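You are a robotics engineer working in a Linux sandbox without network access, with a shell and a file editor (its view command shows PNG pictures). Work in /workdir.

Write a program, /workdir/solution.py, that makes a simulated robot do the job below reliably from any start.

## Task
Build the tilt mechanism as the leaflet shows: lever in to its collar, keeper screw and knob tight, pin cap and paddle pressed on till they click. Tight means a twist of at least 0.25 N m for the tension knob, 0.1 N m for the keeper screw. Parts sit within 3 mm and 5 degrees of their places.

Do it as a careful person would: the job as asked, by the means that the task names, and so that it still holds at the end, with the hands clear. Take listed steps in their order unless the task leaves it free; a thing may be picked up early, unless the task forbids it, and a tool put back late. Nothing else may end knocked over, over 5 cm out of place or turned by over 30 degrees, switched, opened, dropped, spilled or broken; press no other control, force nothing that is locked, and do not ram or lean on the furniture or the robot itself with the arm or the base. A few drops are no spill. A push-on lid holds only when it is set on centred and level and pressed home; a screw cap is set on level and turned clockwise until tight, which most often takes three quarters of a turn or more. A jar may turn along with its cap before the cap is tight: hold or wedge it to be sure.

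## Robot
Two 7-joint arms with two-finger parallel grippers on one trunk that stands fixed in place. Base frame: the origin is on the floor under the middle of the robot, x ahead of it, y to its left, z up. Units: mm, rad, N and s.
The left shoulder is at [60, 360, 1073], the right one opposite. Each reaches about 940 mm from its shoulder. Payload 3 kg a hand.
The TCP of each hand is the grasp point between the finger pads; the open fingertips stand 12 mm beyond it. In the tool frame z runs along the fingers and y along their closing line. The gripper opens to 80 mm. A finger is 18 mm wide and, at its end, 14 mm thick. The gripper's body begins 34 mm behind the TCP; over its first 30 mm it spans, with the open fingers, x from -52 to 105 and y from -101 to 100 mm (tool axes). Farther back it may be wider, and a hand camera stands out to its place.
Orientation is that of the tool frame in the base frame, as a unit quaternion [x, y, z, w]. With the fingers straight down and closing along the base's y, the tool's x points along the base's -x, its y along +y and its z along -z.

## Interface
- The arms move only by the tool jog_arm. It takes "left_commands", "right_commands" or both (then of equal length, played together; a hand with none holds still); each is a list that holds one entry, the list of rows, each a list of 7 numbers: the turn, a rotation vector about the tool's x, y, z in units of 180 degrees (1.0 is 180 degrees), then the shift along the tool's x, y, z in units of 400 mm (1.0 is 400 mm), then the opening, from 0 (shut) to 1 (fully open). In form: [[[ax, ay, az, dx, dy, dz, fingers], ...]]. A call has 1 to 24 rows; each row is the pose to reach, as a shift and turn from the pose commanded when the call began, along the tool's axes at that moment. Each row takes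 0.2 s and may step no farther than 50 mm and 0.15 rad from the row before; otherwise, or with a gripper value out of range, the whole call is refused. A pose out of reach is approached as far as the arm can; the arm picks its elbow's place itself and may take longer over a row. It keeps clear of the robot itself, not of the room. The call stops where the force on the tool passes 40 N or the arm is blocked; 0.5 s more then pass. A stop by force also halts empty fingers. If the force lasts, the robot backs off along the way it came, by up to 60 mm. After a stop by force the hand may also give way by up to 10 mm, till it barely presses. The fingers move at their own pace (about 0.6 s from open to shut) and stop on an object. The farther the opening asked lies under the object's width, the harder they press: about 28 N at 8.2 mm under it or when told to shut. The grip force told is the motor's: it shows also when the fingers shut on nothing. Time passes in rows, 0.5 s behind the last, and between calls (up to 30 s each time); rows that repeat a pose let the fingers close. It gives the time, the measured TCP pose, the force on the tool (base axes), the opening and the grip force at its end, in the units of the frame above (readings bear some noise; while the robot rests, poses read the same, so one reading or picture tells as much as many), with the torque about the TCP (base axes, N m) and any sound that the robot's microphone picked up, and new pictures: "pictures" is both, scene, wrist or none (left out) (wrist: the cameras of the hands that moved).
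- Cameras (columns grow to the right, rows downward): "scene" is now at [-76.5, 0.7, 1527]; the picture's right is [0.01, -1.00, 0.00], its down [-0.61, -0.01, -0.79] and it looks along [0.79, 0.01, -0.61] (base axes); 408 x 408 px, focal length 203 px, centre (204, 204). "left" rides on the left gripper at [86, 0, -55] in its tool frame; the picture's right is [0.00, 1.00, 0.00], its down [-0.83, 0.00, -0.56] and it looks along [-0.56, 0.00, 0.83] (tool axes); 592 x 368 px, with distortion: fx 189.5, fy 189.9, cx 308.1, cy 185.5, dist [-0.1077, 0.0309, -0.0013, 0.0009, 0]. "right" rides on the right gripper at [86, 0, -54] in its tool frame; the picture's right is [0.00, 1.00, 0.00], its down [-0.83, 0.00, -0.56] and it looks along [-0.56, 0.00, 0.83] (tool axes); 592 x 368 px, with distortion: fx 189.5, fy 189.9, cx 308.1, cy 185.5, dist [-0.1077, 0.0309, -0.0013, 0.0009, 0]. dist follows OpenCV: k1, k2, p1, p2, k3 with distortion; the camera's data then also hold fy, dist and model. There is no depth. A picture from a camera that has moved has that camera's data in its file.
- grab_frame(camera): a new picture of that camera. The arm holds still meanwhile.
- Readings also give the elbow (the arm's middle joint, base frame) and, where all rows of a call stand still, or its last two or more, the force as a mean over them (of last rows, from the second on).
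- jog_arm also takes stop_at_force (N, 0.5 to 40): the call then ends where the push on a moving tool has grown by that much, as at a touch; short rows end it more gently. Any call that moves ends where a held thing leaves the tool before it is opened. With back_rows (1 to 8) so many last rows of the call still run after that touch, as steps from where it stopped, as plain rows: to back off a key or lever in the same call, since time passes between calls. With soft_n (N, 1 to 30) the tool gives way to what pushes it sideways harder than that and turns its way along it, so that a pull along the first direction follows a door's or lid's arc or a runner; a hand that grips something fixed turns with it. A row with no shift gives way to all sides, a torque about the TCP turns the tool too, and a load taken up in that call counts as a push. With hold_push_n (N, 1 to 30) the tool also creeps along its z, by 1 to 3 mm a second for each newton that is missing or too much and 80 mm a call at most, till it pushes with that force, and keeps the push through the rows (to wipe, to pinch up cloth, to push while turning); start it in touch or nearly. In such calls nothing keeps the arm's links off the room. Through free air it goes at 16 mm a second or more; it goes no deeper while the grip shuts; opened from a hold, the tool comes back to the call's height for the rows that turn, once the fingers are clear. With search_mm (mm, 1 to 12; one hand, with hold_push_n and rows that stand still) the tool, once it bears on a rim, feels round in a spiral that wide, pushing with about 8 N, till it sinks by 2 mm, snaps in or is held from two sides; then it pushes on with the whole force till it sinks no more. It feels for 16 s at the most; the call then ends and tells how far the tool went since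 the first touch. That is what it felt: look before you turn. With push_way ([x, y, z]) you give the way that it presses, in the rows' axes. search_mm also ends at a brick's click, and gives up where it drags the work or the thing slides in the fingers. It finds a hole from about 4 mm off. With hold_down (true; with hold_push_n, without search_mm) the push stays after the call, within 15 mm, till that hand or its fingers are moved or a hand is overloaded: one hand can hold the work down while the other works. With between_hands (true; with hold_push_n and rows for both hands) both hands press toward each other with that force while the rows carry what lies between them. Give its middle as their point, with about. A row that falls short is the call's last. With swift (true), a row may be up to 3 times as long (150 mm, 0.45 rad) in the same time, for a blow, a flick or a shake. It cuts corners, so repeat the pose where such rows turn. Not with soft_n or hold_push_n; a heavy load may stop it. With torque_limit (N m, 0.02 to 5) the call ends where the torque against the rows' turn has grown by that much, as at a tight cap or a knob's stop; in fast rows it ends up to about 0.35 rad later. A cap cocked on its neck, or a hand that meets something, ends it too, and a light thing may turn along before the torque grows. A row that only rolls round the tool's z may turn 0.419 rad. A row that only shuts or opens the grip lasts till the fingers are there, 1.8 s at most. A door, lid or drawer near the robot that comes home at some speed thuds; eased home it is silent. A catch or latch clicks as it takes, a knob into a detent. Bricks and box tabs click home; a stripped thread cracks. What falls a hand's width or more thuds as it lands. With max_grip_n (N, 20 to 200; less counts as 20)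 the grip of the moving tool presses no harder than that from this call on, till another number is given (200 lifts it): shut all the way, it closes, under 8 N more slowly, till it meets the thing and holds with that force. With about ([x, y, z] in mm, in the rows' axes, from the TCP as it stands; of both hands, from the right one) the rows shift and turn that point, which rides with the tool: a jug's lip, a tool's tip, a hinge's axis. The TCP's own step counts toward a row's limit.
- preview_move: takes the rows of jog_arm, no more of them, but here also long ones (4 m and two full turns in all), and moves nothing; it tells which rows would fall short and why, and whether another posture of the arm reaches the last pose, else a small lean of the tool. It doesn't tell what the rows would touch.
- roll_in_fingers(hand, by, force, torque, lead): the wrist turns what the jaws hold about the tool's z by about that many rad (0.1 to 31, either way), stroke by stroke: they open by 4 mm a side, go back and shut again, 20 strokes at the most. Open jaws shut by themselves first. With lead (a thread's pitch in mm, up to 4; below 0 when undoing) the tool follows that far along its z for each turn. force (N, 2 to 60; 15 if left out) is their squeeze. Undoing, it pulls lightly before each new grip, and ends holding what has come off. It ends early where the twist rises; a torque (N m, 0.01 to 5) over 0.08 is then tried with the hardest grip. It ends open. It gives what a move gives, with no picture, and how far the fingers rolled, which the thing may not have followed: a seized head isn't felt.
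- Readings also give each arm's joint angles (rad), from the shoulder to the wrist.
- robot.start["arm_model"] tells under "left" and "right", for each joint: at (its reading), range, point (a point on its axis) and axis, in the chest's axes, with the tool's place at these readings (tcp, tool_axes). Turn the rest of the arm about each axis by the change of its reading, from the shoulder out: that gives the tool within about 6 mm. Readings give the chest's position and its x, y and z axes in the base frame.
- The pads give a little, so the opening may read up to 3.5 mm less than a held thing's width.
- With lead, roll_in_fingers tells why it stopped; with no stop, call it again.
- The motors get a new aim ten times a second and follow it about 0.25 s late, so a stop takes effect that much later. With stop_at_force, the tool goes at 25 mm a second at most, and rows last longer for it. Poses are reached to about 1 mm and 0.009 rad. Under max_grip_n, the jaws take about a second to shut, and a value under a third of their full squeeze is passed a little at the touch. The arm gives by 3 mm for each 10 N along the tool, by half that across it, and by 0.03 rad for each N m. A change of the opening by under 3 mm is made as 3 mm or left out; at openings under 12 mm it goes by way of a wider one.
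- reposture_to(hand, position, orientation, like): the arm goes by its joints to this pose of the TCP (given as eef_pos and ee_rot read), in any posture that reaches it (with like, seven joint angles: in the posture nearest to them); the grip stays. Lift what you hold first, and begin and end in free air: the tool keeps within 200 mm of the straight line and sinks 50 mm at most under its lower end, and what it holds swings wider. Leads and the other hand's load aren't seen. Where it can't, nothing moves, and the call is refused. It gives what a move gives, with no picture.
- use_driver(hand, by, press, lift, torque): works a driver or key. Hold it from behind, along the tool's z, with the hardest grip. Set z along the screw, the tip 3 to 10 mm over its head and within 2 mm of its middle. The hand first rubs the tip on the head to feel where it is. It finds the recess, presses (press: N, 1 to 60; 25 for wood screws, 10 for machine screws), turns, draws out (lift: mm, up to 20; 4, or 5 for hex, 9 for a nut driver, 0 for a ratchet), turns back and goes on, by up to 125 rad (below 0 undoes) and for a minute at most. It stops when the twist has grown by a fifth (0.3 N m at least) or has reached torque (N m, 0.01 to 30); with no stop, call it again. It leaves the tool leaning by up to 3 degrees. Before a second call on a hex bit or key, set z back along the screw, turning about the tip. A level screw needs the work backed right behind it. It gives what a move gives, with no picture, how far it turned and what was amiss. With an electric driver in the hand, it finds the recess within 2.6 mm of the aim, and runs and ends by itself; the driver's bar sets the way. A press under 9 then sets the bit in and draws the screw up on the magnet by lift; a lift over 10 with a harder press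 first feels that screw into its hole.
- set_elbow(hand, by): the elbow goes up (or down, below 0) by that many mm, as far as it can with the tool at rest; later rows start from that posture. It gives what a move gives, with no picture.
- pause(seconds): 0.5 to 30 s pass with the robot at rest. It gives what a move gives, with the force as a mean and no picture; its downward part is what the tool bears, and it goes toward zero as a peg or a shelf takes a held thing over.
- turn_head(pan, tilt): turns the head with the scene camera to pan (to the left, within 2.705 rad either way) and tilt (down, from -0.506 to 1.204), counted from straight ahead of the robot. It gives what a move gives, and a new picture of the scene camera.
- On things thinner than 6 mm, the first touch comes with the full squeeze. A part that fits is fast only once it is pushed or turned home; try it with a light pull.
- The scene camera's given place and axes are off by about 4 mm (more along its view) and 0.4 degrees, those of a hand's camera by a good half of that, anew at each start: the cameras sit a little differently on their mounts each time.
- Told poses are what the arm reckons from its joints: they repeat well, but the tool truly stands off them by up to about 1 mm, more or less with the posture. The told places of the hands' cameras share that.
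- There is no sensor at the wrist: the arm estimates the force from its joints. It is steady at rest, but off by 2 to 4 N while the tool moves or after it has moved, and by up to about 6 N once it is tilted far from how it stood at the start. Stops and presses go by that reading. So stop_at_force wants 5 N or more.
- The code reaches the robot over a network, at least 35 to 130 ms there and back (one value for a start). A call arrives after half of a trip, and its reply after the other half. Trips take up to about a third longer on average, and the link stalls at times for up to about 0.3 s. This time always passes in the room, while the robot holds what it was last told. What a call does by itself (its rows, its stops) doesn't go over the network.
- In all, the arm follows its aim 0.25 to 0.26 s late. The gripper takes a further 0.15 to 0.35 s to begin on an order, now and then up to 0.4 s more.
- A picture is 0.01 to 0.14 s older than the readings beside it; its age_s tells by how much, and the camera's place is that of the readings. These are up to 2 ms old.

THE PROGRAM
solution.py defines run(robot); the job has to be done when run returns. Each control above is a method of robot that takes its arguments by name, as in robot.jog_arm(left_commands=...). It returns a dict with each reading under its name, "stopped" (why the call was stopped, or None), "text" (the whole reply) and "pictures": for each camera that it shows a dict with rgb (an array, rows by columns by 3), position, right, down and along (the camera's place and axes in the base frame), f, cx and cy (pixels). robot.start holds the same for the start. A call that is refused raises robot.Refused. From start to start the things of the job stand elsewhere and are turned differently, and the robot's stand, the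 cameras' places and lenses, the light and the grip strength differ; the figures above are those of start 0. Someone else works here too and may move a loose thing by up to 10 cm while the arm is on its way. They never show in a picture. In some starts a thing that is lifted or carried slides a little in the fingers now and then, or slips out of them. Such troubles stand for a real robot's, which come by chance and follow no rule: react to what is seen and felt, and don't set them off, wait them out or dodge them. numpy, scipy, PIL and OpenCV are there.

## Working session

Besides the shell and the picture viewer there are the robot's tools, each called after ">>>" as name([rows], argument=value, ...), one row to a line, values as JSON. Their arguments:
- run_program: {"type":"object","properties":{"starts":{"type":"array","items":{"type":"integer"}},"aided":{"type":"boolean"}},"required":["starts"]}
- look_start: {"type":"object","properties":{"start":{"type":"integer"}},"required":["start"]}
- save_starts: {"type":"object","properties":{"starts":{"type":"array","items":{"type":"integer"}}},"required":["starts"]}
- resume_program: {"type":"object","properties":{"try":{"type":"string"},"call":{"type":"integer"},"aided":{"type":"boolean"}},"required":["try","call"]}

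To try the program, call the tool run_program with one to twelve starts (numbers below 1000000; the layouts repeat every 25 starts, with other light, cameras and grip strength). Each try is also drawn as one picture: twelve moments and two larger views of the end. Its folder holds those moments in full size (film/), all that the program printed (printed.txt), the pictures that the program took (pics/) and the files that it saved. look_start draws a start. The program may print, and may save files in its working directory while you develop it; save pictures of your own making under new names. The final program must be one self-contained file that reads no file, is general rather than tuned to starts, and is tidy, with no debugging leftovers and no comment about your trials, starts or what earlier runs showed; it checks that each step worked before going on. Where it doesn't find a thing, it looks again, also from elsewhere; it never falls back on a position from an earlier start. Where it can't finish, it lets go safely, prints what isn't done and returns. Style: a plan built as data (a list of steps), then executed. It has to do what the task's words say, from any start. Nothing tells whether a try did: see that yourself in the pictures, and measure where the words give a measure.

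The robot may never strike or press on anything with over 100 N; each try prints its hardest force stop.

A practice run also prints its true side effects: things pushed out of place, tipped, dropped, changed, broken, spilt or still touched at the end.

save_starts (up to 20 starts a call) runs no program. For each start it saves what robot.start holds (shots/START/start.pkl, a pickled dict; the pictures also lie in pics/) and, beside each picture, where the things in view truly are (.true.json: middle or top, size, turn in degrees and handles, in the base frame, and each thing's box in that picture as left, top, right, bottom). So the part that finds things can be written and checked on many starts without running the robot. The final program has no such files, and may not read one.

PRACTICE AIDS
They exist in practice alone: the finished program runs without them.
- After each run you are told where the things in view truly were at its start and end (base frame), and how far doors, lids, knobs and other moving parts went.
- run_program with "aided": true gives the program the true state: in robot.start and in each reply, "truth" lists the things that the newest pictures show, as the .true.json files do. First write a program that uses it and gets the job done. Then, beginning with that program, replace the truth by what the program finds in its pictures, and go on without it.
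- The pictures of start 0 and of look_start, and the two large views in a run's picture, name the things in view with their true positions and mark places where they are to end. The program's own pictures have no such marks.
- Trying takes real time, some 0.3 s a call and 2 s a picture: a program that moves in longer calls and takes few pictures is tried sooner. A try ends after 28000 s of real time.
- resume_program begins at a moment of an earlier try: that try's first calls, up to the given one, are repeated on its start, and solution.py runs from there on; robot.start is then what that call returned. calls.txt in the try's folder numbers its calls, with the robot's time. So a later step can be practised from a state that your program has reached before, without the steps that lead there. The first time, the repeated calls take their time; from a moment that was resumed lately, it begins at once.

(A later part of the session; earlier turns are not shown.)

```bash
cd /workdir; wc -l src/*.py
```

```text
   244 src/a_geometry.py
   123 src/b_models.py
   110 src/b_parts.py
   184 src/c_camera.py
   202 src/c_camera2.py
   205 src/d_hand.py
   168 src/e_bench.py
   206 src/f_sight.py
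   199 src/g_moves.py
   420 src/h_steps.py
  2061 total
```

```bash
cd /workdir; cat src/h_steps.py
```

```text
# ---------------------------------------------------------------- the steps

KNOB_LEAD = 1.5
NUDGES = [np.zeros(3)] * 2 + [apply(turn(Z, degrees), (size, 0, 0)) for size, degrees in
                              ((1, 90), (1, 270), (1, 0), (1, 180), (2, 45), (2, 225), (2, 135), (2, 315), (2.5, 180), (2.5, 0))]
# The screwdriver's pose as it passes from hand to hand, and the left hand's grips from behind.
# The two hands close crosswise, so that each one's pads true up what the other's leave free.
MEETING = frame((0, 4, 3), (620, -130, 920))
FROM_BEHIND = grips(180, 33, (0,), (90, 270))
# Where the left hand holds against the push of the right one.
BACKINGS = {"cap": SEATS["pin"] @ shift(0, 0, 91.5), "paddle": frame(Y, (LEVER_HOLE[0], 33, 36))}


def clear_ground(bench, poses):
    """Moves aside what stands where the plate is to come."""
    for name in movable(bench):
        if min(gap(SHAPES["plate"], pose, apply(bench.pose(name), SHAPES[name].cloud)) for pose in poses) < 9:
            set_aside(bench, name)


def hold_board(bench, hand):
    """Presses the board down with the shut fingers; the push lasts till the hand is moved."""
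    spots = apply(bench.board, list(itertools.product((-150, -110, -70, -30), hand.side * np.arange(260, 440, 35), [17])))
    ways = [[shift(spot + up * Z) @ turn(Z, roll) @ DOWN for up in (0, 70)] for spot in spots for roll in (0, 45, -45, 90, -90)]
    best, _ = bench.rate(hand, ways, 0, bench.cloud(hand), tight=6)
    if best is None:
        raise Trouble("there is no room to hold the board")
    bench.travel(hand, ways[best][1], 0)
    hand.feel(shift(0, 0, -8) @ ways[best][0], step=3)
    hand.rows([hand.aim] * 6, hold_push_n=20, hold_down=True)


def draw_plate(bench):
    """Hooks the shut fingers behind the nearer cheek and draws the plate toward the robot."""
    plate = bench.poses["plate"]
    toward = -np.sign(plate[0, 1]) * plate[:3, 1]
    pull = toward * np.clip(plate[0, 3] - 790, 30, 90)
    clear_ground(bench, [shift(share * pull) @ plate for share in (0.5, 1)])
    hooks = [shift(10 * toward) @ plate @ shift(-5, 0, 52) @ turn(Z, 90 * np.sign(plate[0, 1])) @ turn(Y, pitch) @ DOWN
             for pitch in (-15, -22, -29)]
    rated = [(*bench.rate(hand, [[hook, shift(0, 0, 40) @ hook] for hook in hooks], 0, bench.points()), hand) for hand in bench.hands]
    best, _, hand = min(rated, key=lambda r: r[1])
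    if best is None:
        raise Trouble("the plate is out of reach")
    bench.park(hand)
    hold_board(bench, hand.other)
    bench.travel(hand, shift(0, 0, 40) @ hooks[best], 0)
    if not hand.feel(hooks[best], step=4):
        hand.feel(shift(pull + 10 * toward + 14 * Z) @ hooks[best], force=36, step=5)
    hand.feel(shift(-6 * toward) @ hand.aim, shift(0, 0, 40) @ hand.aim, force=15, step=5)
    hand.other.line(shift(0, 0, 30) @ hand.other.aim, step=6)


def bring_plate(bench):
    work = bench.board @ WORK
    clear_ground(bench, [work])
    if "plate" not in bench.poses:
        locate(bench, "plate")
    if apart(bench.poses["plate"], work) > 6:
        if not transfer(bench, bench.hands, "plate", on_floor(bench.poses["plate"]), on_floor(work), False, movable(bench)):
            draw_plate(bench)
            withdraw(bench)
            survey(bench)  # the board may have slid along
        hand = fetch(bench, "plate", on_floor(work), bench.hands).hand
        set_down(bench, hand, on_floor(work))
    sight_plate(bench, bench.left)
    if apart(bench.poses["plate"], work) > 10:
        raise Trouble("the plate is not at the place for the work")


def bring(bench, name):
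    """Fetches a part and holds it before its seat; returns the turn that it has there."""
    hand = bench.hand_for(name)
    if bench.watcher is not hand:
        sight_plate(bench, hand)
    fetch(bench, name, in_seat(bench, name), [hand])
    return approach(bench, hand, in_seat(bench, name))


def take_aim(bench, hand):
    """Measures the load and, where enough of it shows, the plate in one picture."""
    shot = hand.look()
    shot.blockers.append((hand.other.shape(), hand.other.pose))
    if hand.held != DRIVER:
        check_load(bench, hand, shot)
    found = fit_plate(bench, bench.poses["plate"], [shot], 1.5, (4, 3, 2, 1.5))
    if found.support > 0.3 and found.count > 100:
        bench.poses["plate"] = found.pose


def insert(bench, hand, spin):
    """Slides the load into its seat by feel; where it bears on something, tries a little to the sides."""
    name, part = hand.held, PARTS[hand.held]
    take_aim(bench, hand)
    seat, way = bench.seat(name), np.array(part.way, float)
    at = lambda point: seat @ shift(point) @ spin @ hand.grip.pose
    hand.feel(at(way[0]))
    depth = way[0, 2]
    for count, nudge in enumerate(NUDGES):
        ahead = [(*way[np.abs(way[:, 2] - depth).argmin(), :2], depth), *way[way[:, 2] < depth], way[-1] - 3 * Z]
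        hand.feel(*(at(point + nudge) for point in ahead), force=part.push if count else 6, step=part.pace)
        if not hand.bears(hand.grip):
            raise Trouble(f"the {name} has left the fingers")
        depth = (inv(seat) @ bench.pose(name))[2, 3]
        if depth - way[-1, 2] <= part.home:
            bench.mounted[name] = inv(bench.poses["plate"]) @ seat @ shift(way[-1])
            return
        hand.line(shift(4 * seat[:3, 2]) @ hand.aim, step=4)
        depth += 4
    hand.feel(shift((way[0, 2] - depth) * seat[:3, 2]) @ hand.aim, force=20, step=4)
    raise Trouble(f"the {name} does not go in")


def mount(bench, name):
    hand = bench.hand_for(name)
    if name not in bench.mounted:
        insert(bench, hand, bring(bench, name))
        let_go(hand)
    check_seat(bench, hand, name)


def set_screw(bench, name):
    mount(bench, name)
    check_seat(bench, bench.right, "keeper")


def touch(bench, hand, spot):
    """Sets the shut fingertips against a spot whose z points out of it; returns the force read before the touch."""
    pitches = [(pitch, spin) for pitch in (-28, -40, -55, 40, 55) for spin in range(0, 360, 15)]
    tips = [turn(Z, spin) @ turn(Y, pitch) @ DOWN @ shift(9.2 * np.sign(pitch), 0, -12.4) for pitch, spin in pitches]
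    ways = [[spot @ shift(0, 0, out) @ tip for out in (4, 10, 20)] for tip in tips]
    best, _ = bench.rate(hand, ways, 0, bench.cloud(hand), [abs(pitch) / 15 for pitch, _ in pitches], 0)
    if best is None:
        raise Trouble(f"the {hand.name} hand has no room to press")
    bench.travel(hand, ways[best][-1], 0)
    hand.feel(ways[best][0], step=4)
    idle = hand.force
    if not hand.feel(spot @ shift(0, 0, -8) @ tips[best], force=5, step=1):
        raise Trouble(f"the {hand.name} hand felt nothing to press on")
    return idle


def clicked(bench):
    return any("snap" in sound or "click" in sound for hand in bench.hands for sound in hand.sounds)


def squeeze(bench, idles):
    """Presses with both hands across the plate, equally hard and harder step by step, till it clicks; then eases off."""
    left, right = bench.hands
    ways, starts = [-hand.side * bench.poses["plate"][:3, 1] for hand in bench.hands], [hand.aim for hand in bench.hands]
    for force in (8, 14, 20, 25, 29, 33, 36, 42, 50):
        goals = [shift(way * np.clip((force + (hand.force - idle) @ way) / 2.4, 0, 6)) @ hand.aim
                 for hand, way, idle in zip(bench.hands, ways, idles)]
        reply = left.rows([blend(left.aim, goals[0], 0.5), goals[0]], partner=[blend(right.aim, goals[1], 0.5), goals[1]])
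        if clicked(bench) or reply["stopped"]:
            break
    eased = [[blend(hand.aim, shift(-12 * way) @ start, share) for share in np.linspace(0, 1, 9)[1:]]
             for hand, way, start in zip(bench.hands, ways, starts)]
    left.rows(eased[0], partner=eased[1])


def press_on(bench, name):
    """The right hand pushes a part on till it clicks, while the left one holds against it."""
    left, right = bench.hands
    if name == "paddle" and name not in bench.mounted:
        bench.mounted["lever"] = check_seat(bench, right, "lever")
    spin = None if name in bench.mounted else bring(bench, name)
    if spin is not None:
        left.sounds, right.sounds = [], []
    if not clicked(bench):
        idle = touch(bench, left, bench.poses["plate"] @ BACKINGS[name])
        if spin is not None:
            insert(bench, right, spin)
            let_go(right)
            if seated(bench, name, [right.look()]) is None:
                left.feel(shift(15 * bench.poses["plate"][:3, 1]) @ left.aim, force=15, step=5)
                check_seat(bench, right, name)
                idle = touch(bench, left, bench.poses["plate"] @ BACKINGS[name])
        if not clicked(bench):
            squeeze(bench, (idle, touch(bench, right, bench.pose(name) @ shift(0, 0, SHAPES[name].size[2] + 2))))
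        left.feel(shift(15 * bench.poses["plate"][:3, 1]) @ left.aim, force=15, step=5)
    check_seat(bench, right, name)
    if not clicked(bench):
        raise Trouble(f"the {name} has not clicked")


def screw_on_knob(bench):
    """Sets the knob on the stud and turns it till it is down and tight."""
    hand = bench.left
    if "knob" in bench.mounted:
        grip, place = PARTS["knob"].grips[0], on_floor(bench.pose("knob"))
        cost, pose = access(bench, hand, "knob", grip, place, bench.cloud(hand, "knob"))
        if cost == np.inf:
            raise Trouble("there is no room to turn the knob")
        bench.travel(hand, shift(0, 0, 50) @ pose @ grip.pose, grip.width + 12)
        hand.feel(pose @ grip.pose, step=4)
    else:
        insert(bench, hand, bring(bench, "knob"))
        grip, hand.held, hand.grip = hand.grip, None, None
    to_go, tight = (bench.mounted["knob"] - SEATS["knob"])[2, 3], False
    for _ in range(8):
        reply = hand.work("roll_in_fingers", by=20, force=30, torque=0.4, lead=KNOB_LEAD)
        to_go, tight = to_go - reply["fingers rolled"] * KNOB_LEAD / (2 * np.pi), "twist" in (reply["stopped"] or "")
        if reply["stopped"] or to_go < -5:
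            break
    if tight and to_go > 3.5:  # it has jammed on the way down
        hand.work("roll_in_fingers", by=-3, force=30, torque=1, lead=-KNOB_LEAD)
    bench.mounted["knob"] = SEATS["knob"] @ shift(0, 0, 0 if tight and to_go < 3.5 else np.clip(to_go, 5, 10))
    hand.asked = 0
    hand.fingers(grip.width + 10)
    hand.feel(shift(0, 0, 45) @ hand.aim, force=12, step=5)
    if not (tight and to_go < 3.5):
        raise Trouble("the knob is not down and tight")
    check_seat(bench, hand, "knob")


def hand_over(bench, giver, choices):
    """Passes the screwdriver to the other hand, which takes it in one of the given grips."""
    taker = giver.other
    bench.park(taker)
    bench.travel(giver, MEETING @ giver.grip.pose)
    shots = [giver.look()]
    check_load(bench, giver, shots[0])
    ways = [[bench.pose(DRIVER) @ grip.pose @ shift(0, 0, -out) for out in (0, 25, 55)] for grip in choices]
    best, _ = bench.rate(taker, ways, 46, bench.cloud(taker), [grip.cost for grip in choices])
    if best is None:
        raise Trouble("there is no room to pass the screwdriver")
    bench.travel(taker, ways[best][-1], 46)
    shots.append(taker.look())
    shots[1].blockers.append((giver.shape(), giver.pose))
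    pose = fit(SHAPES[DRIVER], bench.pose(DRIVER), shots, (1.5, 1.5, 1.5, 1, 1, 1)).pose
    if not taker.feel(pose @ choices[best].pose, force=8, step=5):
        taker.fingers(0)
    if not taker.bears(choices[best]):
        taker.fingers(46)
        taker.feel(ways[best][-1], force=15, step=5)
        raise Trouble(f"the {taker.name} hand did not get hold of the screwdriver")
    taker.held, taker.move, taker.grip = DRIVER, replace(giver.move, grip=choices[best]), choices[best]
    giver.grip = replace(giver.grip, width=38)
    let_go(giver)
    giver.line(giver.aim @ shift(0, 0, -50), step=15)
    bench.park(giver)


def sight_tip(hand):
    """Measures where the screwdriver's tip is: how far out by a touch on the board below, and how far aside by sight."""
    touched, length = hand.feel(shift(0, 0, -70) @ hand.aim, force=5), hand.pose[2, 3] - BOARD
    hand.line(shift(0, 0, 45) @ hand.aim, step=10)
    tip = find_tip(hand.look(), length) if touched and hand.bears(hand.grip) else None
    if tip is None:
        raise Trouble("the tip of the screwdriver is not to be seen")
    hand.grip = replace(hand.grip, pose=shift(-hand.move.grip.pose[:3, 3]) @ hand.move.grip.pose @ swing(tip, Z) @ shift(-tip))
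    return tip


def true_up(bench, hand):
    """Stands the screwdriver on the board and circles over its tip, ever closer, till it sits straight and firm in the fingers."""
    spots = apply(bench.board, list(itertools.product(range(-110, 1, 10), range(100, 390, 10), [0])))
    spot = spots[cKDTree(bench.points(DRIVER)[:, :2]).query(spots[:, :2])[0].argmax()]
    approach(bench, hand, Place(shift(spot), np.outer((20, 25), Z), 0))
    tip = sight_tip(hand)
    for _ in range(3):
        hand.line(shift(0, 0, -35) @ hand.aim, step=10)
        hand.feel(shift(0, 0, -25) @ hand.aim, force=5)
        over = hand.aim @ shift(tip[0], tip[1], 4)
        spiral = [over @ shift(apply(turn(Z, 1440 * share), (13 * min(8 * share, 1 - share), 0, 0))) for share in np.linspace(0, 1, 45)]
        hand.rows([hand.aim @ shift(0, 0, 4)] * 2 + spiral + [over])
        hand.line(shift(0, 0, 12) @ hand.aim, step=4)
        tip = sight_tip(hand)
        if norm(tip[:2]) < 3:
            return


def pick_driver(bench):
    locate(bench, DRIVER)
    pose = bench.poses[DRIVER]
    if bench.driver_home is None:
        bench.driver_home = pose
    move = transfer(bench, [bench.right], DRIVER, on_floor(pose), on_floor(pose), False)
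    if move:
        return pick(bench, move)
    fetch(bench, DRIVER, on_floor(bench.driver_home), [bench.right])


def take_driver(bench):
    """Ends with the screwdriver held from behind by the left hand."""
    if bench.left.held != DRIVER:
        if bench.right.held != DRIVER:
            pick_driver(bench)
        hand_over(bench, bench.right, FROM_BEHIND)
    true_up(bench, bench.left)


def drive_screw(bench):
    """Turns the keeper screw in till it is down and tight."""
    take_driver(bench)
    hand, length = bench.left, SHAPES["screw"].size[2]
    head = lambda: bench.seat("screw") @ shift(0, 0, PARTS["screw"].way[-1][2] + length)
    approach(bench, hand, Place(head(), np.outer((6, 25), Z), 0))
    hand.line(about(hand.aim, bench.pose(DRIVER)[:3, 3], swing(hand.aim[:3, 2], -Z)))
    for height in (10, 4):
        take_aim(bench, hand)
        if hand.feel(shift((head() - bench.pose(DRIVER))[:3, 3] + height * Z) @ hand.aim, step=3):
            hand.line(shift(0, 0, 5) @ hand.aim, step=3)
    for _ in range(7):
        stopped = hand.work("use_driver", by=60, press=10, lift=4, torque=0.3)["stopped"]
        if stopped:
            break
    hand.feel(shift(0, 0, -10) @ hand.aim, force=5, step=1)
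    proud = (inv(bench.seat("screw")) @ bench.pose(DRIVER))[2, 3] - length + 1
    hand.line(shift(0, 0, 30) @ hand.aim, step=3)
    if "twist" not in (stopped or "") or abs(proud) > 3:
        raise Trouble(f"the keeper screw is not down and tight ({stopped})")
    bench.mounted["screw"], bench.screw_tight = SEATS["screw"], True


def return_driver(bench):
    home = bench.driver_home
    if home is None:
        return
    if bench.left.held == DRIVER:
        hand_over(bench, bench.left, PARTS[DRIVER].grips)
    if bench.right.held != DRIVER:
        pick_driver(bench)
    set_down(bench, bench.right, on_floor(home))
    locate(bench, DRIVER)
    if apart(bench.poses[DRIVER] @ turn(Z, -heading(inv(home) @ bench.poses[DRIVER])), home) > 20:
        raise Trouble("the screwdriver is not back in its place")
    bench.driver_home = None


def withdraw(bench):
    for hand in bench.hands:
        bench.park(hand)


# ---------------------------------------------------------------- the plan

PLAN = [
    ("find the parts", survey),
    ("bring the plate within reach of both hands", bring_plate),
    ("calibrate the hand cameras on the plate", calibrate_cameras),
    ("set the rubber stop on its peg", mount, "stop"),
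    ("lower the housing between the cheeks", mount, "housing"),
    ("push the pivot pin through", mount, "pin"),
    ("press the pin cap on", press_on, "cap"),
    ("set the spring over the stud", mount, "spring"),
    ("set the sleeve over the spring", mount, "sleeve"),
    ("lay the washer on the spring", mount, "washer"),
    ("screw the tension knob on tight", screw_on_knob),
    ("push the lever in to its collar", mount, "lever"),
    ("set the keeper over the lever", mount, "keeper"),
    ("set the keeper screw in its hole", set_screw, "screw"),
    ("tighten the keeper screw", drive_screw),
    ("put the screwdriver back", return_driver),
    ("press the paddle on", press_on, "paddle"),
    ("stand the gas lift in the socket", mount, "gas lift"),
    ("take the hands away", withdraw),
]
TRIES = 5


def recover(bench):
    """After a trouble: notes what the hands have lost, and sets down what they still hold, except the screwdriver."""
    bench.watcher = None
    for hand in bench.hands:
        name = hand.held
        if name and not hand.bears(hand.grip):
            bench.poses[name] = grounded(name, bench.pose(name), BOARD)
            hand.held = hand.grip = None
        elif name == "plate":
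            set_down(bench, hand, on_floor(bench.board @ WORK))
        elif name and name != DRIVER:
            cloud, poses = bench.cloud(hand), itertools.chain([hand.move.source], (pose for _, pose in free_places(bench, name)))
            place = next((p for p in map(on_floor, poses) if access(bench, hand, name, hand.move.grip, p, cloud)[0] < np.inf), None)
            if place is None:
                raise Trouble(f"there is no place to set the {name} down")
            set_down(bench, hand, place)


def resume(bench, action):
    """Gets ready to try a step again; the keeper and its screw may have been upset as long as they are loose."""
    recover(bench)
    if action not in (drive_screw, return_driver) and any(hand.held == DRIVER for hand in bench.hands):
        return_driver(bench)
    for name in ("keeper", "screw"):
        if name in bench.mounted and not bench.screw_tight and not bench.right.held:
            check_seat(bench, bench.right, name)


def attempt(bench, action, *arguments):
    try:
        action(bench, *arguments)
        return True
    except Trouble as trouble:
        print(f"  trouble: {trouble}")
        return False


def give_up(bench, steps):
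    for action in (recover, return_driver, withdraw):
        if "board" in bench.poses:
            any(attempt(bench, action) for _ in range(2))
    print("Not done: " + "; ".join(title for title, *_ in steps))


def run(robot):
    bench, index, failures, went_well = Bench(robot), 0, [0] * len(PLAN), True
    while index < len(PLAN):
        title, action, *part = PLAN[index]
        print(title)
        went_well = (went_well or attempt(bench, resume, action)) and attempt(bench, action, *part)
        failures[index] += not went_well
        if failures[index] == TRIES:
            return give_up(bench, PLAN[index:])
        undone = [i for i, (_, _, *part) in enumerate(PLAN[:index]) if part and part[0] not in bench.mounted]
        index = min(undone + [index + went_well])
    print("The tilt mechanism is built.")
```

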